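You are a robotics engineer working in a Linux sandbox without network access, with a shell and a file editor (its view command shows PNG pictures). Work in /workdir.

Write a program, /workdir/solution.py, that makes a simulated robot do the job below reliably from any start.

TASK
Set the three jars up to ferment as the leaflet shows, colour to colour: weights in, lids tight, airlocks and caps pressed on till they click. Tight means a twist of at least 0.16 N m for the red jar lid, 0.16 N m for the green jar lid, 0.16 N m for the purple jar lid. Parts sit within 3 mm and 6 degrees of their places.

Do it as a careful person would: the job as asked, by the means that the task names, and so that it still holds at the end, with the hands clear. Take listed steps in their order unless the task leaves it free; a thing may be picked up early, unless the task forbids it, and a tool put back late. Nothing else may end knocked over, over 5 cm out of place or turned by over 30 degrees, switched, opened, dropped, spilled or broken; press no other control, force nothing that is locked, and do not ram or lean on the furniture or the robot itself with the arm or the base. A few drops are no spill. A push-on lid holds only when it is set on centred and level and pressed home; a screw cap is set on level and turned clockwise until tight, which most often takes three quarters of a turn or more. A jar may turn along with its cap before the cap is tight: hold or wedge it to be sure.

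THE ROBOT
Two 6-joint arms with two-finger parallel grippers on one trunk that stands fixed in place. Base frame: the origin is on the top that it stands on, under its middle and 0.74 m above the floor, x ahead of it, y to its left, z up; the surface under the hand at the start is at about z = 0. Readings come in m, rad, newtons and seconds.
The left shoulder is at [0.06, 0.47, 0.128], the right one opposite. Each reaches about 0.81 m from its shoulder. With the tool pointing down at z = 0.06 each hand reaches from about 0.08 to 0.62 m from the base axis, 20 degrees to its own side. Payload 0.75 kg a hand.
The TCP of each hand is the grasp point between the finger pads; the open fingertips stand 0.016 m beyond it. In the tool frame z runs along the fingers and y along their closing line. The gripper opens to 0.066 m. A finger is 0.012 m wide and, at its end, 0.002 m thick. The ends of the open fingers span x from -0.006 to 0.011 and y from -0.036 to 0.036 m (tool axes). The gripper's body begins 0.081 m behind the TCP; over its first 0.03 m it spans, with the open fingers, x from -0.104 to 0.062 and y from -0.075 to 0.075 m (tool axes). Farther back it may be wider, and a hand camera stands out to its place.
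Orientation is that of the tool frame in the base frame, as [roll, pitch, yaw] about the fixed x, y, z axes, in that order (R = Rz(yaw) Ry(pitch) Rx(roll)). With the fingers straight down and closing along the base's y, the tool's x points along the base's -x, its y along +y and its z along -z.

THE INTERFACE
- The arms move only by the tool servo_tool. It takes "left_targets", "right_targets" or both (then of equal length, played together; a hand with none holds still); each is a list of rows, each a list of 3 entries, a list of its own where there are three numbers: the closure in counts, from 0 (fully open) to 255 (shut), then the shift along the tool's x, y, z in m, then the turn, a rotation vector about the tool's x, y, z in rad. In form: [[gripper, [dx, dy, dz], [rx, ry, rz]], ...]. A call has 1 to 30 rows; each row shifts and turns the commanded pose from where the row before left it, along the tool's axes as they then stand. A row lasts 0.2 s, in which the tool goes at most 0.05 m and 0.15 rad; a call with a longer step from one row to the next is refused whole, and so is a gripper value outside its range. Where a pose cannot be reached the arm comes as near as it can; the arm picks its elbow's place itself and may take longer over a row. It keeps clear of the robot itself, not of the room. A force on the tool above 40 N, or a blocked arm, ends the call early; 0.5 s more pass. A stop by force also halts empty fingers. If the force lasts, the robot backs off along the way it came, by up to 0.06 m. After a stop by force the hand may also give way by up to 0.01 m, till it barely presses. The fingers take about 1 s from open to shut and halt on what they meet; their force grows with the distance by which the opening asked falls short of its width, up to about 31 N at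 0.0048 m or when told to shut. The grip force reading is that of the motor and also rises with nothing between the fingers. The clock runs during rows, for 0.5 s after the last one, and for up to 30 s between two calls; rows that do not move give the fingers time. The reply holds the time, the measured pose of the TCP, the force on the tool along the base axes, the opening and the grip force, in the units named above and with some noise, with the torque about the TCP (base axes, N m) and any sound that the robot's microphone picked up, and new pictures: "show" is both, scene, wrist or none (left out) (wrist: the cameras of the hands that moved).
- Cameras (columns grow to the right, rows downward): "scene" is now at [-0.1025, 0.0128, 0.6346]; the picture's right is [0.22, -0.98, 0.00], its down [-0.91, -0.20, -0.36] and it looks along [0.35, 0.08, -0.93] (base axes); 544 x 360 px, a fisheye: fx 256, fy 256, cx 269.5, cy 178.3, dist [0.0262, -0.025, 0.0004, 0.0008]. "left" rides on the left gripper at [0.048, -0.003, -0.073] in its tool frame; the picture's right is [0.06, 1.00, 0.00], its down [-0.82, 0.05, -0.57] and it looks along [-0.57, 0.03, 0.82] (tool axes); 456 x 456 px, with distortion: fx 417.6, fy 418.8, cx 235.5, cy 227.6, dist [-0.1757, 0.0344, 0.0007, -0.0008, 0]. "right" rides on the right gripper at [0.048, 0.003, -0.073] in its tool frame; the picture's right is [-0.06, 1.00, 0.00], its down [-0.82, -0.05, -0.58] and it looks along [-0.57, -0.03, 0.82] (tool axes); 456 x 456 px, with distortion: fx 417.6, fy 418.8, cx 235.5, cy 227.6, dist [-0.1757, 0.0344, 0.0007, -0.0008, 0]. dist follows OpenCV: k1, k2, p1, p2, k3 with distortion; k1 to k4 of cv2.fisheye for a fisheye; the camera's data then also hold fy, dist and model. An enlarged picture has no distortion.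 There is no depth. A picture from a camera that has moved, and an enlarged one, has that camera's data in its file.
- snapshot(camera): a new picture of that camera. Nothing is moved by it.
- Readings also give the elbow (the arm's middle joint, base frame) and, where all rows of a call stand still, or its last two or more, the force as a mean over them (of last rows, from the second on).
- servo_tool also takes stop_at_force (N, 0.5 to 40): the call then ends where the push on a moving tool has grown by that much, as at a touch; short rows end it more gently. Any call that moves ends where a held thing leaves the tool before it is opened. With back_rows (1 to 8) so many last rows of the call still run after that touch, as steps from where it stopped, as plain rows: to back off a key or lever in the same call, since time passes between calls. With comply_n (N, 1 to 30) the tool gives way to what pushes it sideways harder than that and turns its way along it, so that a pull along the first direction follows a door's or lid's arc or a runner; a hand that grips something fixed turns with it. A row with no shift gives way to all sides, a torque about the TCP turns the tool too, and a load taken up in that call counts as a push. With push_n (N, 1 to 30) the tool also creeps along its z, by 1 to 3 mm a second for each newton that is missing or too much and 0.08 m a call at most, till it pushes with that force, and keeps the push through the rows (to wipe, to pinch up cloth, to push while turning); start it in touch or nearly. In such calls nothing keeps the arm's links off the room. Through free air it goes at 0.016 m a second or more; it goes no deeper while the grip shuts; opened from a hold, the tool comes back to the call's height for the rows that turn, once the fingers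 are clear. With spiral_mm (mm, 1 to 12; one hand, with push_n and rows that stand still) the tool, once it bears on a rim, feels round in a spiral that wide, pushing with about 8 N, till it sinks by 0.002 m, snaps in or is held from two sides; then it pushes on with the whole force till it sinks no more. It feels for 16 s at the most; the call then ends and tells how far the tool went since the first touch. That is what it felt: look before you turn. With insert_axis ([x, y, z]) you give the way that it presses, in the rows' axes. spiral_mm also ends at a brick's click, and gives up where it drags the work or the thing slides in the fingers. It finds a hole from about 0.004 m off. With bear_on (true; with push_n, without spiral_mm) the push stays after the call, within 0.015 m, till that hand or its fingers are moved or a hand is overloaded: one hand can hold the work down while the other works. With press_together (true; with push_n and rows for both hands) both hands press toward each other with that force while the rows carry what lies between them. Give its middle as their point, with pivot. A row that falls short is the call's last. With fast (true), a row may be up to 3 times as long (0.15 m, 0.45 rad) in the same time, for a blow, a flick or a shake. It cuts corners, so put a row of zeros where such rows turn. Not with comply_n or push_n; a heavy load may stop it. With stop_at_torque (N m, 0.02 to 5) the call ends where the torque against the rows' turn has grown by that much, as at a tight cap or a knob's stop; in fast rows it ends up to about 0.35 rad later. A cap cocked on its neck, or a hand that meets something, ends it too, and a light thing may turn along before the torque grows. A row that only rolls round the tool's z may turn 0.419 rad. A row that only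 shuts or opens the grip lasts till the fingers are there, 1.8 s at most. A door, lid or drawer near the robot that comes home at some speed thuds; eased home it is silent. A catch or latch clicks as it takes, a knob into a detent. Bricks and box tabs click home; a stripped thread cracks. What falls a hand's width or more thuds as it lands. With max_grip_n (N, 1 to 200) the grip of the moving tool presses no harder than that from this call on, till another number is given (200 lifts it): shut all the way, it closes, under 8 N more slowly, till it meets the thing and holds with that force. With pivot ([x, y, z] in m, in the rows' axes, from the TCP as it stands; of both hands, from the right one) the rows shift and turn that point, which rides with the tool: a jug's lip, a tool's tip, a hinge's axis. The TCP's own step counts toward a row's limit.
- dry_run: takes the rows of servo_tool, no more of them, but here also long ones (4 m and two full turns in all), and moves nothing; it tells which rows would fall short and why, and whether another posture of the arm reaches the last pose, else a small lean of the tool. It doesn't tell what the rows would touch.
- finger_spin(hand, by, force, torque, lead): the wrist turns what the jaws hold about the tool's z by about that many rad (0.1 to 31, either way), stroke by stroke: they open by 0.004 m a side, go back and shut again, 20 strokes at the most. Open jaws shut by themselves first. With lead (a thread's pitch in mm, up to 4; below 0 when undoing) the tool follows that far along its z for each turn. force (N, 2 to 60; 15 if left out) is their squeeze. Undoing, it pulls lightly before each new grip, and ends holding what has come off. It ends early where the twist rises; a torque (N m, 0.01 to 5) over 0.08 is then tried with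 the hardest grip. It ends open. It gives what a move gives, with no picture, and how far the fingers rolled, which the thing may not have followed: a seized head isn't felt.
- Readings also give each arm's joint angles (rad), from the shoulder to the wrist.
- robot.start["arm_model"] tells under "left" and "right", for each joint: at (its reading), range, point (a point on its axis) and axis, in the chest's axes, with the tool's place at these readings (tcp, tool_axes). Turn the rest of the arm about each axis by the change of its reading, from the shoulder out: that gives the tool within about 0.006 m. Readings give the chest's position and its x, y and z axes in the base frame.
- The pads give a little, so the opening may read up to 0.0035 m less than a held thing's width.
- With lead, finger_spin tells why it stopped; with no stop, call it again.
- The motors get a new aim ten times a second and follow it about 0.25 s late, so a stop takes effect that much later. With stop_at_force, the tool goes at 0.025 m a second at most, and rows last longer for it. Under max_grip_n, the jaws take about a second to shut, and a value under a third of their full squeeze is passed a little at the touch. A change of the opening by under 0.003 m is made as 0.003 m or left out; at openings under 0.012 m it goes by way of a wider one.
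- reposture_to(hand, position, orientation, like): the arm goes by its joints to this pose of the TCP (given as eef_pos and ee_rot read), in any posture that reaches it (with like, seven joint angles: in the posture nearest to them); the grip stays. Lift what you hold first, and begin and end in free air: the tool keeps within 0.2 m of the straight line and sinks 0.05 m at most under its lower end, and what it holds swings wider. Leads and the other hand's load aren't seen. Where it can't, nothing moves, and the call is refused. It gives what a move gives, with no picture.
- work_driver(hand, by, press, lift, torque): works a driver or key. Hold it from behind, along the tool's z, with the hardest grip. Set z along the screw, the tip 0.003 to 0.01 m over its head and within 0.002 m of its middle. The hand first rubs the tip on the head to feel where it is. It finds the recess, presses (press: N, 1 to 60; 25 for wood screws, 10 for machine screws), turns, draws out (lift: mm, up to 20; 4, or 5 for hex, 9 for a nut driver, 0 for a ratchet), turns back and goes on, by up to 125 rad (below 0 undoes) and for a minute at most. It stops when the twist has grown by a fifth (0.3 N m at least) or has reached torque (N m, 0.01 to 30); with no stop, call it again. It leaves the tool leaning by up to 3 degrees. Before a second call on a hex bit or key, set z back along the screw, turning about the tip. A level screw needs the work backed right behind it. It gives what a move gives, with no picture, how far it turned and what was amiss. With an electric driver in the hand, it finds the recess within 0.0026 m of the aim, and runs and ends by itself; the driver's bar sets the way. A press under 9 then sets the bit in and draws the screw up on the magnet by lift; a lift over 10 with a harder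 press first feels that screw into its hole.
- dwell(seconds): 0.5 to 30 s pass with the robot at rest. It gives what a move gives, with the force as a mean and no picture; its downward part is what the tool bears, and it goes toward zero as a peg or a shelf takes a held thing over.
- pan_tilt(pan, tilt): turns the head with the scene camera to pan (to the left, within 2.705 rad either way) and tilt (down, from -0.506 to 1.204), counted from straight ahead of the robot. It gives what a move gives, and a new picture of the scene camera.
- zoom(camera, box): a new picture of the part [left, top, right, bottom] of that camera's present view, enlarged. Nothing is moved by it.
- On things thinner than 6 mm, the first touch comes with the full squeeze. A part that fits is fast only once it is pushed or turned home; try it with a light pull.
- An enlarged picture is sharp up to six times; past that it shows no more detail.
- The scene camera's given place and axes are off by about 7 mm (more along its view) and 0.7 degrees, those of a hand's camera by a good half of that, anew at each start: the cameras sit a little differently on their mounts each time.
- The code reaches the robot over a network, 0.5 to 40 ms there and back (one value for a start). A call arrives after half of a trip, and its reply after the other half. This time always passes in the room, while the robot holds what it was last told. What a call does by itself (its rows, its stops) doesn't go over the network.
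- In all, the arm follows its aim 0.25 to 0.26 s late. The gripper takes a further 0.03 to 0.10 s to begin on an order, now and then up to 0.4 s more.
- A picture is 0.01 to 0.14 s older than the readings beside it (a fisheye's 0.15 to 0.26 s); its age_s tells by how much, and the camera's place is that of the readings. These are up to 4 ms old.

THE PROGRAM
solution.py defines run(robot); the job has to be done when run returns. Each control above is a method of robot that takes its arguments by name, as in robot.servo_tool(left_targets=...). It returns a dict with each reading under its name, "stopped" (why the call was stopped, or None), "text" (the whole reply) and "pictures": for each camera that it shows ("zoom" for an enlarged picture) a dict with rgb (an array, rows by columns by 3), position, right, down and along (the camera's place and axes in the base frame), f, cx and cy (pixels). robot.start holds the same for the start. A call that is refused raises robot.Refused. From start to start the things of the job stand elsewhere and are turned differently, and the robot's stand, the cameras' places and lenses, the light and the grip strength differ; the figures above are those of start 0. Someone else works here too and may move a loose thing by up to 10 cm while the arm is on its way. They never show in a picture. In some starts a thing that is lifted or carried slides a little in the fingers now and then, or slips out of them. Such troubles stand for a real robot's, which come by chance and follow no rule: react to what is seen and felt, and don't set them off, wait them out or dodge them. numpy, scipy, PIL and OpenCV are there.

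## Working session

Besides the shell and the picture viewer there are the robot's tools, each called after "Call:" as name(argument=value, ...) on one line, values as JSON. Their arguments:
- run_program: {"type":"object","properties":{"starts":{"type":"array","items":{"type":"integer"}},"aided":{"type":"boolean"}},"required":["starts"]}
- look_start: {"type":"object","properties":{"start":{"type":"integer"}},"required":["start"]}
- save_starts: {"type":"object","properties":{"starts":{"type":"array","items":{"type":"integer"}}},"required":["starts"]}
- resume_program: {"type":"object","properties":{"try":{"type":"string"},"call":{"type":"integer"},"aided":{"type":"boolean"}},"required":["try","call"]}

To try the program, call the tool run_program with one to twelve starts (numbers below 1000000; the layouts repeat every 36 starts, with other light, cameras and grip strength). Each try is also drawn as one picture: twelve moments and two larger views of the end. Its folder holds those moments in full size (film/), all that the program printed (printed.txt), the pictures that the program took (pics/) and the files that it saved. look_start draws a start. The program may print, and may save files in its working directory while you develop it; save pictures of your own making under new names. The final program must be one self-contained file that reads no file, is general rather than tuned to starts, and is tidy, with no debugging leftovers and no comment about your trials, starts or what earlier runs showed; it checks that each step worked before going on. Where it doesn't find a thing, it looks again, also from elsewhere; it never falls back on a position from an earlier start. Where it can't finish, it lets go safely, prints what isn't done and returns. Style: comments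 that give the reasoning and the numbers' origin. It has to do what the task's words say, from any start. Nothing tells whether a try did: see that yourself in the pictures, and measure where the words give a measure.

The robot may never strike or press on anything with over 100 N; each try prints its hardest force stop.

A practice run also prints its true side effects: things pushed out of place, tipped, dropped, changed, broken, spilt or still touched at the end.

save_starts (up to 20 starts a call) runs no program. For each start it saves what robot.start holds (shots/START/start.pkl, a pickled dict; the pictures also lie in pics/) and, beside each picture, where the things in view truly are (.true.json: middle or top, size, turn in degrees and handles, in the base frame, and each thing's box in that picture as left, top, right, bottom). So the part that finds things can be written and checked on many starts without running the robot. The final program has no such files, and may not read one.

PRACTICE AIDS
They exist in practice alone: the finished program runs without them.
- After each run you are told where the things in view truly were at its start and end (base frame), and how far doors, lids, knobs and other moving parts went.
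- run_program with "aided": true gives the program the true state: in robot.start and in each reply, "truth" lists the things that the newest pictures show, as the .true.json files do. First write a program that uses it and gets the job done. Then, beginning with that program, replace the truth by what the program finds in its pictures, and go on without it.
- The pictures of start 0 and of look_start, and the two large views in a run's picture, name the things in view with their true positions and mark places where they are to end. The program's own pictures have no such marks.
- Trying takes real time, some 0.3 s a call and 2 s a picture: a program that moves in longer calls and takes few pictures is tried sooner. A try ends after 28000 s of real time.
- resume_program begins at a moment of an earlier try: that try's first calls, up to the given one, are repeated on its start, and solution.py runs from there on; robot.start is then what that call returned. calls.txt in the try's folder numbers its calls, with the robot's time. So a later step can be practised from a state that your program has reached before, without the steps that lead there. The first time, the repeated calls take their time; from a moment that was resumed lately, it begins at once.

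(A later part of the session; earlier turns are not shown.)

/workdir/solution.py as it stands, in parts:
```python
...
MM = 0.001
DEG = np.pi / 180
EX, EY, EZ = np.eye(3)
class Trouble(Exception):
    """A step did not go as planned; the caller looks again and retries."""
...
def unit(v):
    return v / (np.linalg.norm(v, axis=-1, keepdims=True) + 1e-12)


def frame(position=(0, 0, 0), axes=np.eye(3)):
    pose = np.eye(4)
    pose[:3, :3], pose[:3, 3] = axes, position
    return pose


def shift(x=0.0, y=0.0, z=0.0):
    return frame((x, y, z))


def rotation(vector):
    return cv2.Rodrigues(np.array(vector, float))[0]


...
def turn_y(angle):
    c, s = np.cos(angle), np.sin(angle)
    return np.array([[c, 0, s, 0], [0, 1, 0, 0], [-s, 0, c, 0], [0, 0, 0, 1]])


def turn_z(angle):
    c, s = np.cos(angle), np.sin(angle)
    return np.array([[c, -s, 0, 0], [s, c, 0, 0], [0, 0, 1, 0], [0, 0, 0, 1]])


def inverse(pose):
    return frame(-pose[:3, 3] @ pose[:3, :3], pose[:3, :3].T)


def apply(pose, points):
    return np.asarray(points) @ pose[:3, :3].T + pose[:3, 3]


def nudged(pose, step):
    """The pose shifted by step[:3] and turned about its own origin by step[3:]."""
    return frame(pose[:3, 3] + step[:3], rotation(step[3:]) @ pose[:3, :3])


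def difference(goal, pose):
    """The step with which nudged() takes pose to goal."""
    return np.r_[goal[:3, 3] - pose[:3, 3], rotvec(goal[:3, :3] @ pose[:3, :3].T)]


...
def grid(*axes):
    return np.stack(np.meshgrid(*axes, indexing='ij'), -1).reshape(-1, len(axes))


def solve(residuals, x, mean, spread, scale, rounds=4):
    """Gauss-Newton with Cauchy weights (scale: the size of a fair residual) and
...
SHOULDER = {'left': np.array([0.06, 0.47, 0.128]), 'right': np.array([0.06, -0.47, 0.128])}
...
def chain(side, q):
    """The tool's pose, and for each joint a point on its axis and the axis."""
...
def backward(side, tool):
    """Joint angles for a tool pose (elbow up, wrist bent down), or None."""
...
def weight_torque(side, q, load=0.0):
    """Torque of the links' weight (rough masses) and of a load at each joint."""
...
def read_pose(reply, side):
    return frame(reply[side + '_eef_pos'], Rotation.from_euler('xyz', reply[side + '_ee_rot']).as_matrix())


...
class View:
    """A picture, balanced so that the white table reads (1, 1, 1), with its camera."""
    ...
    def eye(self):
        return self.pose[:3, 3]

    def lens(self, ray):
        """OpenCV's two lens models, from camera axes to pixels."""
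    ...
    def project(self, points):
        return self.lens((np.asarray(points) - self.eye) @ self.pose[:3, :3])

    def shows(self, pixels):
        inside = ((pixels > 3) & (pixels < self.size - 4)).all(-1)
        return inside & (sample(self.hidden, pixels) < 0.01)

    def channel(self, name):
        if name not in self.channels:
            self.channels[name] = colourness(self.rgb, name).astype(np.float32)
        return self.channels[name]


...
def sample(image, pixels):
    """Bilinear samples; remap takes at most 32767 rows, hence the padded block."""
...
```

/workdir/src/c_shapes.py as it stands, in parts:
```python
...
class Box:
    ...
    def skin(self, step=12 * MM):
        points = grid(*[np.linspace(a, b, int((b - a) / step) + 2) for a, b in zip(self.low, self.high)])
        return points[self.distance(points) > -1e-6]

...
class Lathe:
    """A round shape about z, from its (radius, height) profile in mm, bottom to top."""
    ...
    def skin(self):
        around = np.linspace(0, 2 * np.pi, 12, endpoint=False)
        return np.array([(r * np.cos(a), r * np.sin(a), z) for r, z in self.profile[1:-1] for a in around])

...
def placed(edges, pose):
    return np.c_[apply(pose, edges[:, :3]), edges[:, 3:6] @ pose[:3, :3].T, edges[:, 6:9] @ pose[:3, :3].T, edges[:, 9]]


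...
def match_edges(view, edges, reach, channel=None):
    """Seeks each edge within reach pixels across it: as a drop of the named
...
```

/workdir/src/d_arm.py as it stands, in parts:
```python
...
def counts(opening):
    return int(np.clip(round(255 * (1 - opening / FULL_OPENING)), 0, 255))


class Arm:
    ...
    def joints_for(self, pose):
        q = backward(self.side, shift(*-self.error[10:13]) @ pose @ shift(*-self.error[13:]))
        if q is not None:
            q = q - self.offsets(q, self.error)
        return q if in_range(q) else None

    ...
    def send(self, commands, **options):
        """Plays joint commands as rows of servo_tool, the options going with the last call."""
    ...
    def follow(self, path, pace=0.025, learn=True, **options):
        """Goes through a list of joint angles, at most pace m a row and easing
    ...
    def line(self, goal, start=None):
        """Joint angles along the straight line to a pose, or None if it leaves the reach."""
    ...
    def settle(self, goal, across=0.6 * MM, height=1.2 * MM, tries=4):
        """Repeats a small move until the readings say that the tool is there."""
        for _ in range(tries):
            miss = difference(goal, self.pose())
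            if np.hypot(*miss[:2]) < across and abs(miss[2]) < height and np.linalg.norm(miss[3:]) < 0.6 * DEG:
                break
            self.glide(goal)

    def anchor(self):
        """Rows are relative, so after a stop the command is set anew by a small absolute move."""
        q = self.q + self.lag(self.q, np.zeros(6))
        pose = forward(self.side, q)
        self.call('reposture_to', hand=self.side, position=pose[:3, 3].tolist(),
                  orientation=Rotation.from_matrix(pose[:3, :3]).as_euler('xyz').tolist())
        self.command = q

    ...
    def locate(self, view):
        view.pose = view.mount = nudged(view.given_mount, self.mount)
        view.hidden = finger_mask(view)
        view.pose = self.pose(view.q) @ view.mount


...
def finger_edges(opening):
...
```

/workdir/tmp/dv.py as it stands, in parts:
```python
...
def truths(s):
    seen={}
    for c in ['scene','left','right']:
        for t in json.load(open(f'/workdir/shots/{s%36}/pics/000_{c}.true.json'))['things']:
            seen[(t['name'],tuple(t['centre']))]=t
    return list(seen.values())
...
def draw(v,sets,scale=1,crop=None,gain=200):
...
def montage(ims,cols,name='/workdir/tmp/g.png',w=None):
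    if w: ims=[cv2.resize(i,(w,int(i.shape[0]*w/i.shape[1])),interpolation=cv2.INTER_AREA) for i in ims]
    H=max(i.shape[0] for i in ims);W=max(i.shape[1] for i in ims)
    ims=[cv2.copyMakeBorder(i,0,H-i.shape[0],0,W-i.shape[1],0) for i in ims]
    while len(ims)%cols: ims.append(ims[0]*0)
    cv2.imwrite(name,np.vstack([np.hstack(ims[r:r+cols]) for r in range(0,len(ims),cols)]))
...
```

```bash
cd /workdir; cat > src/e_world.py <<'E'


# --------------------------------------------------------------- the things
# Sizes in mm. A part's frame is the one in which it ends: z up, origin under its middle.

COLOURS = ('red', 'green', 'purple')
RACK_BODY = Box((-43.7, -150, 0), (43.7, 150, 38))
POCKET_Y = {'red': 0.105, 'green': 0.0, 'purple': -0.105}
LEAFLET_LEAN = 28 * DEG


class Kind:
    def __init__(self, name, solids, look=None):
        self.name, self.solids, self.look = name, solids, look or solids[0]
        self.skin = np.vstack([solid.skin() for solid in solids])
        self.middle = (self.skin.min(0) + self.skin.max(0)) / 2
        self.extent = np.linalg.norm(self.skin - self.middle, axis=1).max()


RACK = Kind('rack', [RACK_BODY, Box((-13, -176, 0), (13, 176, 7))])
BLOCK = Kind('block', [Box((-29, -97, 0), (29, 97, 22))])
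LEAFLET = Kind('leaflet', [Box((-3, -212, 0), (90, 212, 300))])
JAR = Kind('jar', [Box((-28, -28, 0), (28, 28, 88)), Lathe((26, 88), (26, 110))], Box((-25, -25, 4), (25, 25, 82)))
WEIGHT = Kind('weight', [Lathe((19, 0), (19, 8), (6, 10), (6, 24))])
LID = Kind('lid', [Lathe((27.5, 0), (27.5, 17.5), (9, 17.5), (9, 21))])
AIRLOCK = Kind('airlock', [Lathe((4, 0), (4, 9), (8.5, 9), (8.5, 14), (5.5, 14), (5.5, 26), (16, 35), (16, 58), (16, 81))])
CAP = Kind('cap', [Lathe((19, 0), (19, 11.5), (16.5, 14))])
# The robot's own standing parts: the head's leaning pole and the arms' feet.
POLE = Kind('pole', [Lathe((45, 0), (45, 30), (35, 30), (35, 700))])
FOOT = Kind('foot', [Lathe((105, 0), (105, 60), (70, 80), (70, 170))])


class Thing:
    def __init__(self, kind, colour=None, pose=None):
        self.kind, self.colour, self.pose = kind, colour, pose
        self.done = False

    def __str__(self):
        return f'{self.colour or "glass"} {self.kind.name}'

    @property
    def middle(self):
        return apply(self.pose, self.kind.middle)


def hand_points(opening):
    """Points on the gripper (tool axes) and the room that each needs round it."""
    z = np.array([16, 8, 0, -10, -20, -32, -44, -56, -68])
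    back, front = np.interp(-z, [-16, 35, 70], [-5, -21, -26]), np.interp(-z, [-16, 20, 70], [10, 17, 22])
    inner, outer = np.interp(-z, [0, 35], [0, 4]), np.interp(-z, [-16, 20, 80], [2.5, 18.5, 42])
    finger = np.vstack([np.c_[x, y, z] for x in (back, (back + front) / 2, front) for y in (inner, outer)])
    finger = finger * MM + EY * opening / 2
    points = np.vstack([finger, finger * [1, -1, 1], HAND_BODY])
    return points, np.where(np.arange(len(points)) < 2 * len(finger), 0, 3 * MM)


# The gripper's body: the fingers' rail, the camera, the bracket opposite to it, the motor.
HAND_BODY = np.vstack([box.skin(0.02) for box in (
    Box((-28, -75, -112), (28, 75, -81)), Box((28, -20, -105), (63, 20, -62)),
    Box((-104, -23, -135), (-28, 23, -81)), Box((-35, -40, -175), (35, 40, -112)))])


class World:
    def __init__(self):
        self.rack, self.block, self.leaflet = Thing(RACK, 'wooden'), Thing(BLOCK, 'wooden'), Thing(LEAFLET)
        self.parts = [Thing(kind, None if kind is WEIGHT else colour)
                      for kind in (JAR, WEIGHT, LID, AIRLOCK, CAP) for colour in COLOURS]
        self.fixed = [self.rack, self.block, self.leaflet, Thing(POLE, pose=turn_y(-9 * DEG)),
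                      *(Thing(FOOT, pose=shift(*s[:2])) for s in SHOULDER.values())]

    def part(self, kind, colour):
        return next(p for p in self.parts if p.kind is kind and p.colour == colour)

    def distance(self, points, skip=()):
        """From each point to the nearest thing (the table aside), up to 0.07 m."""
        result = np.full(points.shape[:-1], 0.07)
        for thing in self.fixed + self.parts:
            if thing.pose is not None and thing not in skip:
                offset = points - thing.middle
                near = np.einsum('...i,...i', offset, offset) < (thing.kind.extent + 0.07) ** 2
                local = apply(inverse(thing.pose), points[near])
                result[near] = np.min([result[near], *(solid.distance(local) for solid in thing.kind.solids)], 0)
        return result

    def clearance(self, arm, joints, opening, carried=None, skip=(), table=0.0):
        """The least room round the arm, its hand and the points that it carries,
        for each set of joint angles. Fingers and load count the table as lying
        that much lower, since they have to work right on it."""
        points, room = hand_points(opening)
        if carried is not None:
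            points, room = np.vstack([points, carried]), np.r_[room, np.zeros(len(carried))]
        cloud = []
        for q in joints:
            tool, (_, _, elbow, wrist, _, _), _ = chain(arm.side, q + arm.error[:6])
            links = np.vstack([np.linspace(elbow, wrist, 9), wrist + 0.03 * tool[:3, 2]])
            cloud.append(np.vstack([apply(tool, points), links]) + arm.error[10:13])
        cloud, room = np.array(cloud), np.r_[room, np.full(10, 0.042)]
        return (np.minimum(self.distance(cloud, skip), cloud[..., 2] + table * (room == 0)) - room).min(1)
E
cat > src/f_route.py <<'E'


# ------------------------------------------------------------------ routes

TRAVEL_ROOM = 0.018


def carried_points(arm):
    return None if arm.held is None else apply(arm.in_hand, arm.held.kind.skin)


def raised(arm, q, height, inward):
    """The way from q straight up to a height, drawn toward the shoulder by at least inward."""
    start = arm.pose(q)
    toward = unit((SHOULDER[arm.side] - start[:3, 3]) * [1, 1, 0])
    for pull in inward + np.array([0, 0.02, 0.05, 0.09]):
        path = arm.line(nudged(start, np.r_[toward * pull + EZ * max(height - start[2, 3], 0), 0, 0, 0]), start)
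        if path is not None:
            return [q, *path]
    return None


def swing(arm, start, goal):
    """The way by the joints; an open jar is kept upright along it."""
    path = list(np.linspace(start, goal, int(np.abs(goal - start).max() / 0.04) + 2))
    if arm.held is not None and arm.held.kind is JAR:
        for i in range(1, len(path) - 1):
            pose = arm.pose(path[i])
            q = arm.joints_for(nudged(pose, np.r_[0, 0, 0, np.cross((pose @ arm.in_hand)[:3, 2], EZ)]))
            if q is None or np.abs(q - path[i]).max() > 0.6:
                return None
            path[i] = q
    return path


def route(world, arm, goal, opening):
    """The lowest clear way to the goal: up, across, down. Low, so that whatever
    slips from the fingers falls as short a way as can be."""
    carried = carried_points(arm)
    at_ends = world.clearance(arm, [arm.q, goal], opening, carried)
    ends = np.array([arm.pose()[:3, 3], arm.pose(goal)[:3, 3]])
    best, best_room = None, -np.inf
    heights = np.arange(ends[:, 2].min(), 0.36, 0.02)
    for height, inward in sorted(itertools.product(heights, (0, 0.06, 0.14)), key=lambda c: c[0] + 1.5 * c[1]):
        up, down = raised(arm, arm.q, height, inward), raised(arm, goal, height, inward)
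        over = up and down and swing(arm, up[-1], down[-1])
        if not over:
            continue
        path = up + over[1:-1] + down[::-1]
        # Near its ends the way can have no more room than the ends have.
        gone = np.linalg.norm(np.array([arm.pose(q)[:3, 3] for q in path])[:, None] - ends, axis=2)
        needed = np.minimum((at_ends - 2 * MM + 0.15 * gone).min(1), TRAVEL_ROOM)
        room = (world.clearance(arm, path, opening, carried) - needed).min()
        if room >= 0:
            return path[1:]
        if room > best_room:
            best, best_room = path[1:], room
    if best_room < -0.012:
        raise Trouble(f'no clear way for the {arm.side} arm')
    return best


def travel(world, arm, goal, **options):
    arm.follow(route(world, arm, goal, max(arm.opening, FULL_OPENING * (1 - arm.grip / 255))), **options)


def parking(arm):
    """High up beside the table, out of the head's sight of it and of the other arm's way."""
    return np.array([0.45 * np.sign(SHOULDER[arm.side][1]), -0.78, 1.87, 0, 1.75, 0])


def park(world, arm):
    if np.abs(arm.q - parking(arm)).max() > 0.1:
        travel(world, arm, parking(arm), pace=0.035)


# ------------------------------------------------------------- calibration
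# The hands truly lie degrees off their readings. The rack is screwed down and
# of known size, so each arm looks at it from several sides, and the errors of
# its joints are fitted to those pictures. The fingers' edges, seen in the same
# pictures, tell how the camera sits on the hand.

CAMERA = frame((0.048, 0, -0.073)) @ turn_y(-34.8 * DEG)


def calibration_postures(world, arm, count):
    """Clear postures with the rack in view, as unlike each other as can be."""
    random, found = np.random.default_rng(0), []
    for _ in range(1500):
        heading, tilt, roll, along, far = random.uniform((-np.pi, 0, -np.pi, -0.1, 0.19), (np.pi, 0.8, np.pi, 0.1, 0.28))
        camera = turn_z(heading) @ turn_y(np.pi - tilt) @ turn_z(roll) @ CAMERA
        camera[:3, 3] = apply(world.rack.pose, (0, along, 0.03)) - far * camera[:3, 2]
        q = arm.joints_for(camera @ inverse(CAMERA)) if camera[2, 2] < -0.6 else None
        if q is not None and q[2] > 0.6 and q[4] > 0.5 and abs(q[3]) < 1.2:
            found.append(q)
    found = np.array(found)[world.clearance(arm, found, FULL_OPENING) > 0.04]
    if len(found) < count:
        raise Trouble(f'the {arm.side} arm has no clear view of the rack')
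    scaled, chosen = found / found.std(0), [0]
    while len(chosen) < count:
        chosen.append(np.linalg.norm(scaled[:, None] - scaled[chosen], axis=2).min(1).argmax())
    return sorted(found[chosen], key=lambda q: q[5])


def fit_mount(arm, views):
    for reach in (25, 14, 8, 5, 3, 2):
        matches = []
        for view in views:
            view.pose, edges = nudged(view.given_mount, arm.mount), finger_edges(view.opening)
            view.hidden = np.zeros_like(view.hidden)
            found, normals, steps = match_edges(view, edges, reach, 'dark')
            matches.append((view, edges[steps > 0.3, :3], found[steps > 0.3], normals[steps > 0.3]))

        def residuals(mount):
            for view in views:
                view.pose = nudged(view.given_mount, mount)
            return misfits(matches)
        arm.mount, _ = solve(residuals, arm.mount, 0, MOUNT_SPREAD, max(reach / 3, 0.4))
    for view in views:
        arm.locate(view)


def misfits(matches):
    return np.concatenate([((view.project(points) - found) * normals).sum(1) for view, points, found, normals in matches])


def outline(view, thing, pose=None):
    pose = thing.pose if pose is None else pose
    edges = thing.kind.look.edges(apply(inverse(pose), view.eye))
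    return placed(edges[edges[:, 9] > 0], pose)


def aim_at_rack(view, rack):
    """Turns and shifts one view until the rack's outline lies on the picture."""
    start, edges = view.pose, outline(view, rack)
    wood = cv2.GaussianBlur(view.channel('rack'), (0, 0), 2)
    turns = Rotation.from_rotvec(grid(*[np.arange(-7, 7.1, 1) * DEG] * 3))
    axes = turns.as_matrix() @ start[:3, :3]
    inner, outer = (view.lens((edges[:, :3] + side * 3 * MM * edges[:, 6:9] - view.eye) @ axes) for side in (-1, 1))
    score = ((sample(wood, inner) - sample(wood, outer)) * view.shows(outer)).sum(1)
    step = np.r_[0, 0, 0, turns.as_rotvec()[score.argmax()]]
    for reach in (12, 8, 5, 3):
        view.pose = nudged(start, step)
        match = match_rack(view, rack, reach)

        def residuals(x):
            view.pose = nudged(start, x)
            return misfits([match])
        step, _ = solve(residuals, step, 0, np.r_[np.full(3, 0.015), np.full(3, 0.08)], reach / 4)
    return match


def match_rack(view, rack, reach):
    edges = outline(view, rack)
    found, normals, steps = match_edges(view, edges, reach, 'rack' if reach > 2 else None)
    return view, edges[steps > 0.06, :3], found[steps > 0.06], normals[steps > 0.06]


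def fit_arm(arm, views, rack):
    """Returns how far the rack's edges lie off the fit in each view, in pixels."""
    matches = [aim_at_rack(view, rack) for view in views]

    def residuals(error):
        for view in views:
            view.pose = arm.pose(view.q, error) @ view.mount
        return misfits(matches)
    for scale, reach in ((20, 0), (6, 0), (2, 6), (1, 3), (0.6, 2), (0.5, 0)):
        arm.error, _ = solve(residuals, arm.error, 0, ARM_SPREAD, scale)
        residuals(arm.error)
        if reach:
            matches = [match_rack(view, rack, reach) for view in views]
    return np.array([np.median(np.abs(misfits([m]))) if len(m[1]) > 20 else np.inf for m in matches])


def calibrate(world, arm):
    views = []
    for i, q in enumerate(calibration_postures(world, arm, 8)):
        arm.grip = counts((0.066, 0.04, 0.055, 0.025)[i % 4])
        travel(world, arm, q)
        arm.send([arm.command] * 2, show='wrist')
        views.append(arm.view(arm.reply))
    fit_mount(arm, views)
    return fit_arm(arm, views, world.rack), views
E
cat > tmp/dev_common.py <<'E'


import pickle,time
np.set_printoptions(precision=1,suppress=True,linewidth=200)
def tile_boxes(view):
    pts=np.array([[0.0,0.62,0],[0.0,-0.62,0],[0.0,0,0],[0.64,0.62,0.11],[0.64,-0.62,0.03],[0.64,0,0.11],[0.3,0.64,0.11],[0.3,-0.64,0.03]])
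    uv=view.project(pts); lo,hi=uv.min(0),uv.max(0)
    side=max((hi-lo)/[4,2])+8
    return [[int(u),int(v),int(u+side),int(v+side)] for v in np.linspace(lo[1]-2,hi[1]+2-side,2) for u in np.linspace(lo[0]-2,hi[0]+2-side,4)]
def truth_world(world,truth):
    names={'jar of peppers':(JAR,'red'),'jar of pickles':(JAR,'green'),'jar of beets':(JAR,'purple')}
    for c in COLOURS: names.update({c+' jar lid':(LID,c),c+' airlock':(AIRLOCK,c),c+' airlock cap':(CAP,c)})
    W=[p for p in world.parts if p.kind is WEIGHT]
    for t in truth:
        c=np.array(t['centre']); T=frame(c*[1,1,0])@turn_z(t['yaw']*DEG)
        if t['name'] in names: world.part(*names[t['name']]).pose=T
        elif t['name']=='glass weight' and W: W.pop().pose=T
        elif t['name']=='airlock block': world.block.pose=T@turn_z(np.pi/2)
        elif t['name']=='leaflet': world.leaflet.pose=T@turn_z(np.pi/2)@shift(-0.0965)@turn_y(LEAFLET_LEAN)
LAGS=[]
_ll=Arm.learn_lag
def _learn(self,start,goal,way):
    LAGS.append((self.side,start,goal,way,self.command.copy(),self.q.copy(),self.load)); _ll(self,start,goal,way)
Arm.learn_lag=_learn
E
cat > tmp/exp1.py <<'E'
RACKS={14:(0.35,0),18:(0.35,0.05),23:(0.35,-0.1),24:(0.35,0.1)}
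def run(robot):
    world=World(); truth_world(world,robot.start['truth']); log={}
    lf=[t for t in robot.start['truth'] if t['name']=='leaflet'][0]
    world.rack.pose=shift(*{632:RACKS[14],578:RACKS[18],616:RACKS[23],649:RACKS[24]}[round(lf['centre'][0]*1000)])
    arms=[Arm(robot,s) for s in SHOULDER]
    for a in arms:
        a.anchor(); park(world,a)
    r=robot.pan_tilt(pan=0,tilt=1.1); truth_world(world,r['truth']+[t for t in robot.start['truth'] if t['name']=='leaflet']); log['truth']=r['truth']
    try:
      for a in arms:
        t=time.time(); res,views=calibrate(world,a); print(a.side,'res',res*10,'t',round(time.time()-t),a.reply['clock'])
        print(a.error[:10]/DEG,a.error[10:]/MM,a.mount[:3]/MM,a.mount[3:]/DEG)
        log[a.side]=dict(views=[v.__dict__|{'channels':{},'rgb':v.rgb.astype(np.float16),'hidden':v.hidden.astype(np.uint8)} for v in views],error=a.error,mount=a.mount,looks=[])
        kinds=(JAR,WEIGHT) if a.side=='left' else (LID,AIRLOCK,CAP)
        for p in world.parts:
            if p.kind not in kinds or p.pose is None or (p.colour=='green' and p.kind in (LID,CAP)): continue
            top={JAR:0.13,AIRLOCK:0.085}.get(p.kind,0.06)
            c=[a.joints_for(frame(p.pose[:3,3]+[0,0,top])@turn_z(y)@turn_y(np.pi)@shift(0.02)) for y in np.arange(0,6.28,0.5)]
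            c=[q for q in c if q is not None]
            if not c: continue
            cl=world.clearance(a,c,0.066,skip=[p]); q=c[np.argmax(np.minimum(cl,0.03)-0.001*np.abs(np.array(c)[:,5]))]
            if cl.max()<0.012: continue
            a.grip=0
            try: travel(world,a,q,show='wrist')
            except Trouble as e: print(p,e); continue
            v=a.view(a.reply); e1=difference(a.pose(q),a.pose()); a.settle(a.pose(q)); 
            print(p,e1[:3]/MM,difference(a.pose(q),a.pose())[:3]/MM)
            log[a.side]['looks'].append((str(p),p.pose,v.__dict__|{'channels':{},'rgb':v.rgb.astype(np.float16),'hidden':v.hidden.astype(np.uint8)}))
        park(world,a)
    finally:
        log['lags']=LAGS; log['rack']=world.rack.pose; pickle.dump(log,open('log.pkl','wb'))
E
cat > build.sh <<'E'
#!/bin/bash
# usage: build.sh [dev files...]
cd /workdir; cat src/[a-z]_*.py "$@" > solution.py; python -c "import ast;ast.parse(open('/workdir/solution.py').read())"
E
chmod +x build.sh; ./build.sh tmp/dev_common.py tmp/exp1.py
cat > tmp/fake.py <<'E'
# offline kinematic stand-in, to catch plain bugs in the planner
class Fake:
    class Refused(Exception): pass
    def __init__(s,start): s.start=start; s.T={h:read_pose(start,h) for h in SHOULDER}; s.w={h:0.066 for h in SHOULDER}; s.rows=0
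    def reply(s):
        r=dict(s.start); r['stopped']=None; r['clock']=s.rows*0.2
        for h,T in s.T.items():
            q=backward(h,T); q=q*([-1,1,1,-1,1,-1] if h=='left' else 1)
            r[h+'_eef_pos']=T[:3,3]; r[h+'_ee_rot']=Rotation.from_matrix(T[:3,:3]).as_euler('xyz'); r[h+'_joint angles']=np.insert(q,2,0); r[h+'_width']=s.w[h]
        return r
    def servo_tool(s,**k):
        for h in SHOULDER:
            for g,d,w in k.get(h+'_targets',[]):
                assert np.linalg.norm(d)<=0.05 and np.linalg.norm(w)<=0.15
                s.T[h]=s.T[h]@frame(d,rotation(w)); s.w[h]=0.066*(1-g/255); s.rows+=1
        s.rows+=2.5
        return s.reply()
    def reposture_to(s,hand,position,orientation): s.T[hand]=frame(position,Rotation.from_euler('xyz',orientation).as_matrix()); return s.reply()
    def snapshot(s,**k): return s.reply()
    pan_tilt=snapshot
E
python - <<'E'
exec(open('/workdir/tmp/dv.py').read()); exec(open('/workdir/tmp/dev_common.py').read()); exec(open('/workdir/tmp/fake.py').read())
FRICTION*=0;SAG*=0
for s,rk in {14:(0.35,0),18:(0.35,0.05),23:(0.35,-0.1),24:(0.35,0.1)}.items():
    st=pickle.load(open(f'/workdir/shots/{s}/start.pkl','rb')); R=Fake(st); w=World(); truth_world(w,truths(s)); w.rack.pose=shift(*rk)
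    for h in SHOULDER:
        a=Arm(R,h); t=time.time(); park(w,a); Q=calibration_postures(w,a,8); t1=time.time()-t
        for q in Q: travel(w,a,q)
        print(s,h,round(t1,1),round(time.time()-t,1),R.rows*0.2)
        if s==23: print(np.array(Q)/DEG)
E
```

```text
Traceback (most recent call last):
  File "<stdin>", line 6, in <module>
  File "/workdir/src/f_route.py", line 98, in calibration_postures
    raise Trouble(f'the {arm.side} arm has no clear view of the rack')
Trouble: the left arm has no clear view of the rack
```

```bash
cd /workdir; python - <<'E'
exec(open('/workdir/tmp/dv.py').read()); exec(open('/workdir/tmp/dev_common.py').read()); exec(open('/workdir/tmp/fake.py').read())
for s,rk in {14:(0.35,0),23:(0.35,-0.1),24:(0.35,0.1)}.items():
  st=pickle.load(open(f'/workdir/shots/{s}/start.pkl','rb')); R=Fake(st); world=World(); truth_world(world,truths(s)); world.rack.pose=shift(*rk)
  for h in SHOULDER:
    arm=Arm(R,h); random,found=np.random.default_rng(0),[]
    for _ in range(1500):
        heading, tilt, roll, along, far = random.uniform((-np.pi, 0, -np.pi, -0.1, 0.19), (np.pi, 0.8, np.pi, 0.1, 0.28))
        camera = turn_z(heading) @ turn_y(np.pi - tilt) @ turn_z(roll) @ CAMERA
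        camera[:3, 3] = apply(world.rack.pose, (0, along, 0.03)) - far * camera[:3, 2]
        q = arm.joints_for(camera @ inverse(CAMERA)) if camera[2, 2] < -0.6 else None
        if q is not None and q[2] > 0.6 and q[4] > 0.5 and abs(q[3]) < 1.2: found.append(q)
    c=world.clearance(arm, found, FULL_OPENING); print(s,h,len(found),np.percentile(c,[10,50,90,100])*1000)
E
```

```text
14 left 492 [28. 28. 28. 28.]
14 right 520 [28. 28. 28. 28.]
23 left 233 [28. 28. 28. 28.]
23 right 786 [28. 28. 28. 28.]
24 left 775 [28. 28. 28. 28.]
24 right 219 [28. 28. 28. 28.]
```

```bash
cd /workdir; sed -i 's/up to 0.07 m/up to 0.09 m/; s/np.full(points.shape\[:-1\], 0.07)/np.full(points.shape[:-1], 0.09)/; s/extent + 0.07/extent + 0.09/' src/e_world.py; ./build.sh tmp/dev_common.py tmp/exp1.py
python - <<'E'
exec(open('/workdir/tmp/dv.py').read()); exec(open('/workdir/tmp/dev_common.py').read()); exec(open('/workdir/tmp/fake.py').read())
FRICTION*=0;SAG*=0
for s,rk in {14:(0.35,0),18:(0.35,0.05),23:(0.35,-0.1),24:(0.35,0.1)}.items():
    st=pickle.load(open(f'/workdir/shots/{s}/start.pkl','rb')); R=Fake(st); w=World(); truth_world(w,truths(s)); w.rack.pose=shift(*rk)
    for h in SHOULDER:
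        a=Arm(R,h); t=time.time(); park(w,a); Q=calibration_postures(w,a,8); t1=time.time()-t
        for q in Q: travel(w,a,q)
        print(s,h,round(t1,1),round(time.time()-t,1),R.rows*0.2)
        if s==23: print(np.array(Q)/DEG)
E
```

```text
14 left 0.5 0.8 31.3
14 right 0.5 0.8 65.10000000000001
18 left 0.7 1.1 32.4
18 right 0.5 0.9 67.3
23 left 0.3 0.7 37.2
[[ -75.7   46.    40.6   21.    63.5 -163.1]
 [ -45.3   25.9   82.2  -42.4   44.8 -154.9]
 [ -57.3   20.8   69.3   -2.2   92.1   -0.4]
 [ -45.8   47.3   40.2  -21.9  108.2   12.6]
 [ -67.5   18.4   84.4   29.9   38.4  130.3]
 [ -59.3   47.2   37.7   -5.    62.6  153.6]
 [ -80.6   46.    38.8   40.7   80.8  160.9]
 [ -44.4   15.7   92.5  -30.2   35.1  161.4]]
23 right 0.8 1.2 72.4
[[  45.     3.3  102.1   14.    36.3 -164.1]
 [  76.9   19.5   86.5  -44.6   66.9 -147.7]
 [  72.3   46.6   36.3  -44.8  112.1  -84.7]
 [  26.9   15.7   87.    23.4   92.6  -41.2]
 [  70.5  -24.7  137.5  -40.3   61.1    4.8]
 [  36.7  -27.8  137.7   39.3   45.2   45.1]
 [  47.6   47.    37.4    7.1  115.4  131.9]
 [  68.3   20.6   78.6  -13.6   54.1  160.6]]
24 left 0.8 1.2 33.300000000000004
24 right 0.3 0.7 65.10000000000001
```

Call:
run_program(starts=[14,18,23,24], aided=true)

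```text
start 14: the program ran to its end; ended at 170 s after 68 calls; force stops 0; side effects: none; picture: runs/013_start14/film.png
truly, at the start (base frame, m): jar of peppers middle [0.171, 0.065, 0.055], turned -3.0 degrees; glass weight middle [0.428, 0.072, 0.012], turned 10.0 degrees; jar of pickles middle [0.552, 0.387, 0.055], turned -95.0 degrees; glass weight middle [0.418, 0.26, 0.012], turned -151.0 degrees; jar of beets middle [0.313, 0.256, 0.055], turned 143.0 degrees; glass weight middle [0.177, 0.322, 0.012], turned -168.0 degrees; red jar lid middle [0.157, -0.324, 0.011], turned 60.0 degrees; red airlock middle [0.276, -0.468, 0.016], turned -132.0 degrees; red airlock cap middle [0.25, 0.047, 0.007], turned 94.0 degrees; green jar lid middle [0.216, -0.113, 0.011], turned -167.0 degrees; green airlock middle [0.448, -0.181, 0.016], turned 141.0 degrees; green airlock cap middle [0.296, -0.211, 0.007], turned -105.0 degrees; purple jar lid middle [0.32, -0.321, 0.011], turned -77.0 degrees; purple airlock middle [0.498, -0.304, 0.016], turned -14.0 degrees; purple airlock cap middle [0.235, -0.247, 0.007], turned 81.0 degrees; leaflet middle [0.632, 0.106, 0.133], turned -82.0 degrees
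truly, at the end (base frame, m): jar of peppers middle [0.171, 0.065, 0.055], turned -3.0 degrees; glass weight middle [0.428, 0.072, 0.012], turned 10.0 degrees; jar of pickles middle [0.552, 0.387, 0.055], turned -95.0 degrees; glass weight middle [0.418, 0.26, 0.012], turned -151.0 degrees; jar of beets middle [0.313, 0.256, 0.055], turned 143.0 degrees; glass weight middle [0.177, 0.322, 0.012], turned -168.0 degrees; red jar lid middle [0.157, -0.324, 0.011], turned 60.0 degrees; red airlock middle [0.276, -0.468, 0.016], turned -132.0 degrees; red airlock cap middle [0.25, 0.047, 0.007], turned 94.0 degrees; green jar lid middle [0.216, -0.113, 0.011], turned -167.0 degrees; green airlock middle [0.448, -0.181, 0.016], turned 141.0 degrees; green airlock cap middle [0.296, -0.211, 0.007], turned -105.0 degrees; purple jar lid middle [0.32, -0.321, 0.011], turned -77.0 degrees; purple airlock middle [0.498, -0.304, 0.016], turned -14.0 degrees; purple airlock cap middle [0.235, -0.247, 0.007], turned 81.0 degrees; airlock block middle [0.42, -0.325, 0.011], turned -90.0 degrees
left res [1.3 0.6 1.1 1.8 3.2 1.4 2.  4.1] t 54 45.1
[-1.2  0.5  0.9  4.   1.2  0.7 -0.  -0.2 -0.3 -0. ] [ 5.3 -2.9  0.4 -0.5 -0.4 -0.2] [-0.1  5.2 -3.2] [-0.3  0.2 -0.3]
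red jar [ 0.5 -0.  -0.3] [ 0.1 -0.2  0. ]
green jar [-0.2 -0.6 -1.1] [-0.2 -0.6 -1.1]
purple jar [ 0.2  0.2 -0.2] [ 0.2  0.2 -0.2]
glass weight [ 1.  -0.3 -0.1] [0.5 0.3 0.5]
glass weight [ 0.2 -0.5 -0.8] [ 0.2 -0.5 -0.8]
glass weight [-0.3 -1.2 -1. ] [ 0.4  0.2 -1.1]
right res [2.5 1.5 3.5 2.9 2.2 2.  3.1 1.9] t 67 124.6
[-1.4 -0.5 -0.3  4.8 -0.4 -0.8 -0.   0.1  0.  -0.1] [-1.1 -5.3 -1.4 -1.   0.   1.3] [ 3.7  2.6 -1.7] [-0.5 -0.1 -0.5]
red lid [-0.9 -1.  -1.8] [0.  0.5 0. ]
purple lid [ 0.1 -2.6 -0.1] [-0.4  0.   0.1]
red airlock [0.9 0.9 0.2] [0.2 0.2 0.8]
green airlock [ 0.2 -0.1 -2.3] [ 0.  -0.  -0.1]
purple airlock [-0.6  0.2 -1.8] [-0.1  0.5  0.4]
red cap [-0.2 -0.2 -2.2] [-0.2  0.5  0. ]
purple cap [ 0.2  0.2 -0.6] [ 0.2  0.2 -0.6]

start 18: the program ran to its end; ended at 172 s after 83 calls; force stops 0; side effects: none; picture: runs/013_start18/film.png
truly, at the start (base frame, m): jar of peppers middle [0.284, 0.409, 0.055], turned 148.0 degrees; glass weight middle [0.164, 0.124, 0.012], turned 0.0 degrees; jar of pickles middle [0.387, 0.366, 0.055], turned 114.0 degrees; glass weight middle [0.266, 0.278, 0.012], turned 174.0 degrees; jar of beets middle [0.043, 0.162, 0.055], turned -112.0 degrees; glass weight middle [0.231, 0.164, 0.012], turned 121.0 degrees; red jar lid middle [0.307, -0.19, 0.011], turned -16.0 degrees; red airlock middle [0.432, 0.089, 0.016], turned 138.0 degrees; red airlock cap middle [0.206, -0.222, 0.007], turned -127.0 degrees; green jar lid middle [0.244, -0.081, 0.011], turned -65.0 degrees; green airlock middle [0.229, -0.408, 0.016], turned -174.0 degrees; green airlock cap middle [0.576, -0.307, 0.007], turned 177.0 degrees; purple jar lid middle [0.156, 0.03, 0.011], turned 116.0 degrees; purple airlock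 middle [0.414, -0.121, 0.016], turned -64.0 degrees; purple airlock cap middle [0.309, -0.309, 0.007], turned 96.0 degrees; leaflet middle [0.578, 0.123, 0.133], turned -85.0 degrees
truly, at the end (base frame, m): jar of peppers middle [0.284, 0.409, 0.055], turned 148.0 degrees; glass weight middle [0.164, 0.124, 0.012], turned 0.0 degrees; jar of pickles middle [0.387, 0.366, 0.055], turned 114.0 degrees; glass weight middle [0.266, 0.278, 0.012], turned 174.0 degrees; jar of beets middle [0.043, 0.162, 0.055], turned -112.0 degrees; glass weight middle [0.231, 0.164, 0.012], turned 121.0 degrees; red jar lid middle [0.307, -0.19, 0.011], turned -16.0 degrees; red airlock middle [0.432, 0.089, 0.016], turned 138.0 degrees; red airlock cap middle [0.206, -0.222, 0.007], turned -127.0 degrees; green jar lid middle [0.244, -0.081, 0.011], turned -65.0 degrees; green airlock middle [0.229, -0.408, 0.016], turned -174.0 degrees; green airlock cap middle [0.576, -0.307, 0.007], turned 177.0 degrees; purple jar lid middle [0.156, 0.03, 0.011], turned 116.0 degrees; purple airlock middle [0.414, -0.121, 0.016], turned -64.0 degrees; purple airlock cap middle [0.309, -0.309, 0.007], turned 96.0 degrees
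left res [2.7 0.9 2.4 1.5 1.2 4.1 3.3 4.8] t 58 48.4
[-0.8 -0.9  1.5  0.5  1.4 -1.7  0.  -0.1  0.2 -0.2] [13.1 -0.6 -1.1  0.  -1.5 -1.1] [-3.   5.6  1.3] [-0.4 -0.1 -0.3]
red jar [-0.5 -0.4  3.2] [-0.1 -0.1  0.6]
green jar [0.1 0.1 0.8] [0.1 0.1 0.8]
purple jar [-1.  -0.1 -1. ] [-0.2 -0.3 -0.2]
glass weight [-0.6  0.7 -0.6] [0.5 0.  0.2]
glass weight [-0.8  0.1 -0.6] [-0.2 -0.3  0.3]
glass weight [-0.2 -0.7 -0.4] [-0.8 -0.4 -0.2]
right res [1.8 4.  1.6 0.9 1.6 2.8 2.  2. ] t 67 128.1
[-0.7 -1.   0.2  2.4  0.5  1.8  0.   0.  -0.  -0.1] [ 1.4 -2.3 -3.5 -1.2 -0.2  1.6] [-1.5  1.9 -3.2] [ 0.1  0.1 -0. ]
red lid [0.2 0.8 4. ] [ 0.3  0.1 -0.8]
purple lid [-1.  -2.9 -4. ] [-0.3  1.7  0.5]
green airlock [0.5 0.  1.8] [0.7 0.1 0.5]
purple airlock [-1.1 -0.1 -4.7] [ 0.  -0.4 -0.9]
red cap [0.5 0.7 1.3] [ 0.3  0.1 -0.7]
purple cap [ 1.8 -0.2  1.4] [-0.1 -0.2 -0.2]

start 23: the program ran to its end; ended at 177 s after 86 calls; force stops 0; side effects: none; picture: runs/013_start23/film.png
truly, at the start (base frame, m): jar of peppers middle [0.31, 0.321, 0.055], turned 82.0 degrees; glass weight middle [0.421, 0.358, 0.012], turned -142.0 degrees; jar of pickles middle [0.196, 0.201, 0.055], turned 7.0 degrees; glass weight middle [0.414, 0.145, 0.012], turned -160.0 degrees; jar of beets middle [0.199, 0.022, 0.055], turned 116.0 degrees; glass weight middle [0.331, 0.144, 0.012], turned -74.0 degrees; red jar lid middle [0.225, -0.197, 0.011], turned 133.0 degrees; red airlock middle [0.163, -0.246, 0.016], turned 114.0 degrees; red airlock cap middle [0.31, -0.311, 0.007], turned 45.0 degrees; green jar lid middle [0.19, -0.104, 0.011], turned -8.0 degrees; green airlock middle [0.2, -0.491, 0.016], turned -112.0 degrees; green airlock cap middle [0.304, -0.468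, 0.007], turned -63.0 degrees; purple jar lid middle [0.431, -0.144, 0.011], turned -177.0 degrees; purple airlock middle [0.273, -0.566, 0.016], turned -108.0 degrees; purple airlock cap middle [0.51, -0.415, 0.007], turned -165.0 degrees; leaflet middle [0.616, -0.132, 0.133], turned -79.0 degrees
truly, at the end (base frame, m): jar of peppers middle [0.31, 0.321, 0.055], turned 82.0 degrees; glass weight middle [0.421, 0.358, 0.012], turned -142.0 degrees; jar of pickles middle [0.196, 0.201, 0.055], turned 7.0 degrees; glass weight middle [0.414, 0.145, 0.012], turned -160.0 degrees; jar of beets middle [0.199, 0.022, 0.055], turned 116.0 degrees; glass weight middle [0.331, 0.144, 0.012], turned -74.0 degrees; red jar lid middle [0.225, -0.197, 0.011], turned 133.0 degrees; red airlock middle [0.163, -0.246, 0.016], turned 114.0 degrees; red airlock cap middle [0.31, -0.311, 0.007], turned 45.0 degrees; green jar lid middle [0.19, -0.104, 0.011], turned -8.0 degrees; green airlock middle [0.2, -0.491, 0.016], turned -112.0 degrees; green airlock cap middle [0.304, -0.468, 0.007], turned -63.0 degrees; purple jar lid middle [0.431, -0.144, 0.011], turned -177.0 degrees; purple airlock middle [0.273, -0.566, 0.016], turned -108.0 degrees; purple airlock cap middle [0.51, -0.415, 0.007], turned -165.0 degrees; airlock block middle [0.42, -0.425, 0.011], turned -90.0 degrees
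left res [1.4 2.  3.4 4.1 2.5 1.2 1.4 2.8] t 61 52.6
[ 0.3 -0.5 -0.2 -1.9  1.  -0.3  0.   0.  -0.3 -0.9] [ 5.4  1.6 -3.4 -0.2  0.9  0.6] [ 0.   0.3 -6.2] [ 0.4 -0.3  0.7]
red jar [ 0.8 -0.9  6.3] [-1.1  0.4  1.1]
green jar [0.3 0.5 1. ] [0.4 0.1 0.8]
purple jar [-0.4  1.1 -5. ] [ 0.3 -0.4 -0. ]
glass weight [-1.7 -0.9  2. ] [ 0.2 -0.6  0.6]
glass weight [ 1.2 -0.5 -2. ] [-0.5 -0.1 -0.6]
glass weight [ 1.3  0.3 -1.4] [0.1 0.1 0. ]
right res [7.8 2.5 2.9 2.8 2.7 2.7 2.4 3. ] t 68 132.5
[ 1.2  0.   0.8 -3.6 -3.   1.6  0.  -0.3 -0.3  0.1] [-12.    0.8  -1.7   0.1   0.8  -0.9] [ 1.5  2.6 -4.1] [ 0.  -0.2  0.6]
red lid [-0.8 -0.6 -0.5] [-0.5  0.4 -0.2]
purple lid [-0.  -2.2 -1. ] [-0.2  0.3 -0.2]
red airlock [-0.6  1.8  1.5] [-0.1 -0.1  0.1]
purple airlock [-1.2 -0.4  0.4] [-0.5  0.1  0.6]
red cap [ 2.  -1.3 -1.2] [-0.4 -0.3 -0.3]
purple cap [-1.6 -2.5 -3.1] [ 0.2 -0.1  0. ]

start 24: the program ran to its end; ended at 183 s after 89 calls; force stops 0; side effects: none; picture: runs/013_start24/film.png
truly, at the start (base frame, m): jar of peppers middle [0.446, 0.364, 0.055], turned -69.0 degrees; glass weight middle [0.363, 0.521, 0.012], turned -66.0 degrees; jar of pickles middle [0.267, 0.594, 0.055], turned 30.0 degrees; glass weight middle [0.194, 0.305, 0.012], turned -108.0 degrees; jar of beets middle [0.27, 0.365, 0.055], turned 167.0 degrees; glass weight middle [0.433, 0.476, 0.012], turned 97.0 degrees; red airlock middle [0.166, -0.092, 0.016], turned -1.0 degrees; red airlock cap middle [0.227, -0.239, 0.007], turned 132.0 degrees; green jar lid middle [0.202, 0.102, 0.011], turned -135.0 degrees; green airlock middle [0.257, -0.088, 0.016], turned -89.0 degrees; green airlock cap middle [0.445, 0.176, 0.007], turned -122.0 degrees; purple jar lid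 middle [0.452, -0.025, 0.011], turned -172.0 degrees; purple airlock middle [0.405, -0.092, 0.016], turned 168.0 degrees; purple airlock cap middle [0.501, -0.275, 0.007], turned -23.0 degrees; airlock block middle [0.42, -0.225, 0.011], turned -90.0 degrees; leaflet middle [0.649, 0.013, 0.133], turned -87.0 degrees
truly, at the end (base frame, m): jar of peppers middle [0.446, 0.364, 0.055], turned -69.0 degrees; glass weight middle [0.363, 0.521, 0.012], turned -66.0 degrees; jar of pickles middle [0.267, 0.594, 0.055], turned 30.0 degrees; glass weight middle [0.194, 0.305, 0.012], turned -108.0 degrees; jar of beets middle [0.27, 0.365, 0.055], turned 167.0 degrees; glass weight middle [0.433, 0.476, 0.012], turned 97.0 degrees; red jar lid middle [0.414, -0.424, 0.011], turned 35.0 degrees; red airlock middle [0.166, -0.092, 0.016], turned -1.0 degrees; red airlock cap middle [0.227, -0.239, 0.007], turned 132.0 degrees; green jar lid middle [0.202, 0.102, 0.011], turned -135.0 degrees; green airlock middle [0.257, -0.088, 0.016], turned -89.0 degrees; green airlock cap middle [0.445, 0.176, 0.007], turned -122.0 degrees; purple jar lid middle [0.452, -0.025, 0.011], turned -172.0 degrees; purple airlock middle [0.405, -0.092, 0.016], turned 168.0 degrees; purple airlock cap middle [0.501, -0.275, 0.007], turned -23.0 degrees
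left res [2.2 4.4 2.3 1.  1.2 3.1 2.3 7.8] t 62 49.7
[-1.6  0.5 -0.5  6.1 -3.8  1.8 -0.   0.  -0.   0.5] [-14.9  -4.6   1.2  -0.9   0.5   2.9] [ 2.5  0.5 -3.8] [-0.1 -0.7 -0.4]
red jar [-0.8 -2.8  2.5] [-0.5  0.6  0.1]
green jar [-2.4 -0.9  1.1] [ 0.4  0.1 -0.4]
purple jar [1.3 0.4 0. ] [0.3 0.1 0.3]
glass weight [-0.3 -1.2 -3.3] [-0.3 -0.1  0.9]
glass weight [-0.2 -0.1  0.7] [-0.2 -0.1  0.7]
glass weight [ 1.  -0.7 -1.8] [ 0.7 -0.   0.6]
right res [4.2 2.2 2.4 3.3 2.3 2.7 3.2 2.9] t 64 125.3
[ 0.4  0.3  0.4 -1.   0.4 -0.7 -0.  -0.2 -0.2 -0.2] [ 0.5 -0.  -3.4  0.  -0.9 -0.5] [-2.  -0.4  3.2] [-0.4 -0.1 -0. ]
red lid [4.2 1.8 2.2] [-0.8  0.4 -1.4]
purple lid [1.1 1.9 0.1] [ 0.2  0.2 -0.6]
red airlock [ 1.8 -0.9 -0.3] [-0.2 -0.4 -0.9]
green airlock [0.4 2.4 2.8] [-0.4 -0.3 -0.1]
purple airlock [ 0.2  0.3 -0.7] [ 0.2  0.3 -0.7]
red cap [-0.2 -1.3 -1.8] [-0.1  0.8  1.3]
purple cap [ 0.7 -0.1 -3.4] [1.1 0.7 2.1]
```

```bash
cd /workdir
cat >> tmp/dv.py <<'E'
def mkview(d):
    v=View.__new__(View); v.__dict__.update(d); v.rgb=v.rgb.astype(np.float32); v.hidden=v.hidden.astype(np.float32); v.channels={}; return v
E
cat > tmp/an10.py <<'E'
exec(open('/workdir/tmp/dv.py').read())
LG={s:pickle.load(open(f'runs/013_start{s}/log.pkl','rb')) for s in (14,18,23,24)}
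for j in range(6):
  for s,l in LG.items():
    out=''
    for h in SHOULDER:
        X=[];Y=[]
        for side,st,goal,way,cmd,q,load in l['lags']:
            if side==h and way[j]!=0 and abs(q[j]-st[j])>0.02:
                t=weight_torque(h,q)[j]; X.append([way[j],t,way[j]*abs(t)]);Y.append((cmd-q)[j]*1000)
        X=np.array(X);Y=np.array(Y)
        if j in (0,5): X=X[:,:1]
        c=np.linalg.solve(X.T@X+np.eye(X.shape[1])*0.01,X.T@Y); out+=f' {h[0]} {c.round(1)} sd {np.std(X@c-Y):.1f} n{len(Y)} |'
    print(j,s,out)
ims=[]
for s in (14,24):
    for h in SHOULDER:
        for n,T,d in LG[s][h]['looks']:
            ims.append(draw(mkview(d),[],0.7))
montage(ims[:24],6)
E
python tmp/an10.py
```

```text
0 14  l [2.6] sd 2.3 n16 | r [4.] sd 4.0 n16 |
0 18  l [2.] sd 2.6 n16 | r [4.5] sd 3.6 n16 |
0 23  l [3.2] sd 2.0 n16 | r [4.2] sd 5.4 n16 |
0 24  l [3.] sd 4.3 n16 | r [3.6] sd 4.6 n17 |
1 14  l [13.9 -3.1  0.8] sd 2.2 n15 | r [ 8.6 -3.2  1.6] sd 2.2 n17 |
1 18  l [10.7 -3.1  1.5] sd 2.8 n16 | r [ 7.5 -3.4  1.8] sd 2.4 n16 |
1 23  l [ 7.1 -3.   1.8] sd 6.3 n16 | r [13.2 -3.3  1.4] sd 3.9 n15 |
1 24  l [ 8.7 -3.5  2. ] sd 3.2 n16 | r [ 9.4 -2.7  1.6] sd 3.7 n16 |
2 14  l [-11.1  -1.3   5.2] sd 3.8 n16 | r [ 0.7 -1.4  2.1] sd 3.7 n17 |
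2 18  l [ 8.1 -2.1  0.1] sd 4.0 n15 | r [ 2.3 -1.3  2.1] sd 3.3 n16 |
2 23  l [ 3.  -2.9  2.7] sd 10.2 n15 | r [14.8 -2.1 -1.1] sd 4.6 n14 |
2 24  l [ 4.9 -1.6  1.4] sd 2.6 n16 | r [-6.4 -3.4  4.7] sd 7.0 n17 |
3 14  l [  2.  -12.4   0.7] sd 3.3 n10 | r [ 3.6 12.2 17.8] sd 3.2 n10 |
3 18  l [  3.1 -14.6  -0.8] sd 1.1 n9 | r [ 2.3 -6.8  2.4] sd 3.3 n10 |
3 23  l [ 2.6 -7.1  7.2] sd 3.2 n10 | r [-0.2 -6.6  7.8] sd 3.7 n9 |
3 24  l [  3.8 -14.2  -8. ] sd 3.8 n10 | r [  0.1 -20.6   0.9] sd 2.4 n9 |
4 14  l [  7.3  -7.4 -14.7] sd 2.4 n16 | r [ 4.6 -0.5  3.2] sd 2.9 n16 |
4 18  l [ 5.  -8.4  8.3] sd 2.5 n15 | r [ 4.7 -3.1  0.2] sd 2.2 n15 |
4 23  l [ 3.5  7.  17. ] sd 5.0 n15 | r [ 5.8 -6.9 -3. ] sd 2.1 n15 |
4 24  l [  4.1 -11.7  -3.9] sd 3.4 n14 | r [  6.3  -1.9 -17.2] sd 4.2 n17 |
5 14  l [2.5] sd 5.2 n15 | r [3.4] sd 5.8 n16 |
5 18  l [3.4] sd 3.9 n16 | r [3.] sd 4.1 n16 |
5 23  l [2.1] sd 3.9 n15 | r [4.] sd 6.0 n16 |
5 24  l [2.7] sd 6.2 n14 | r [4.1] sd 4.3 n17 |
```

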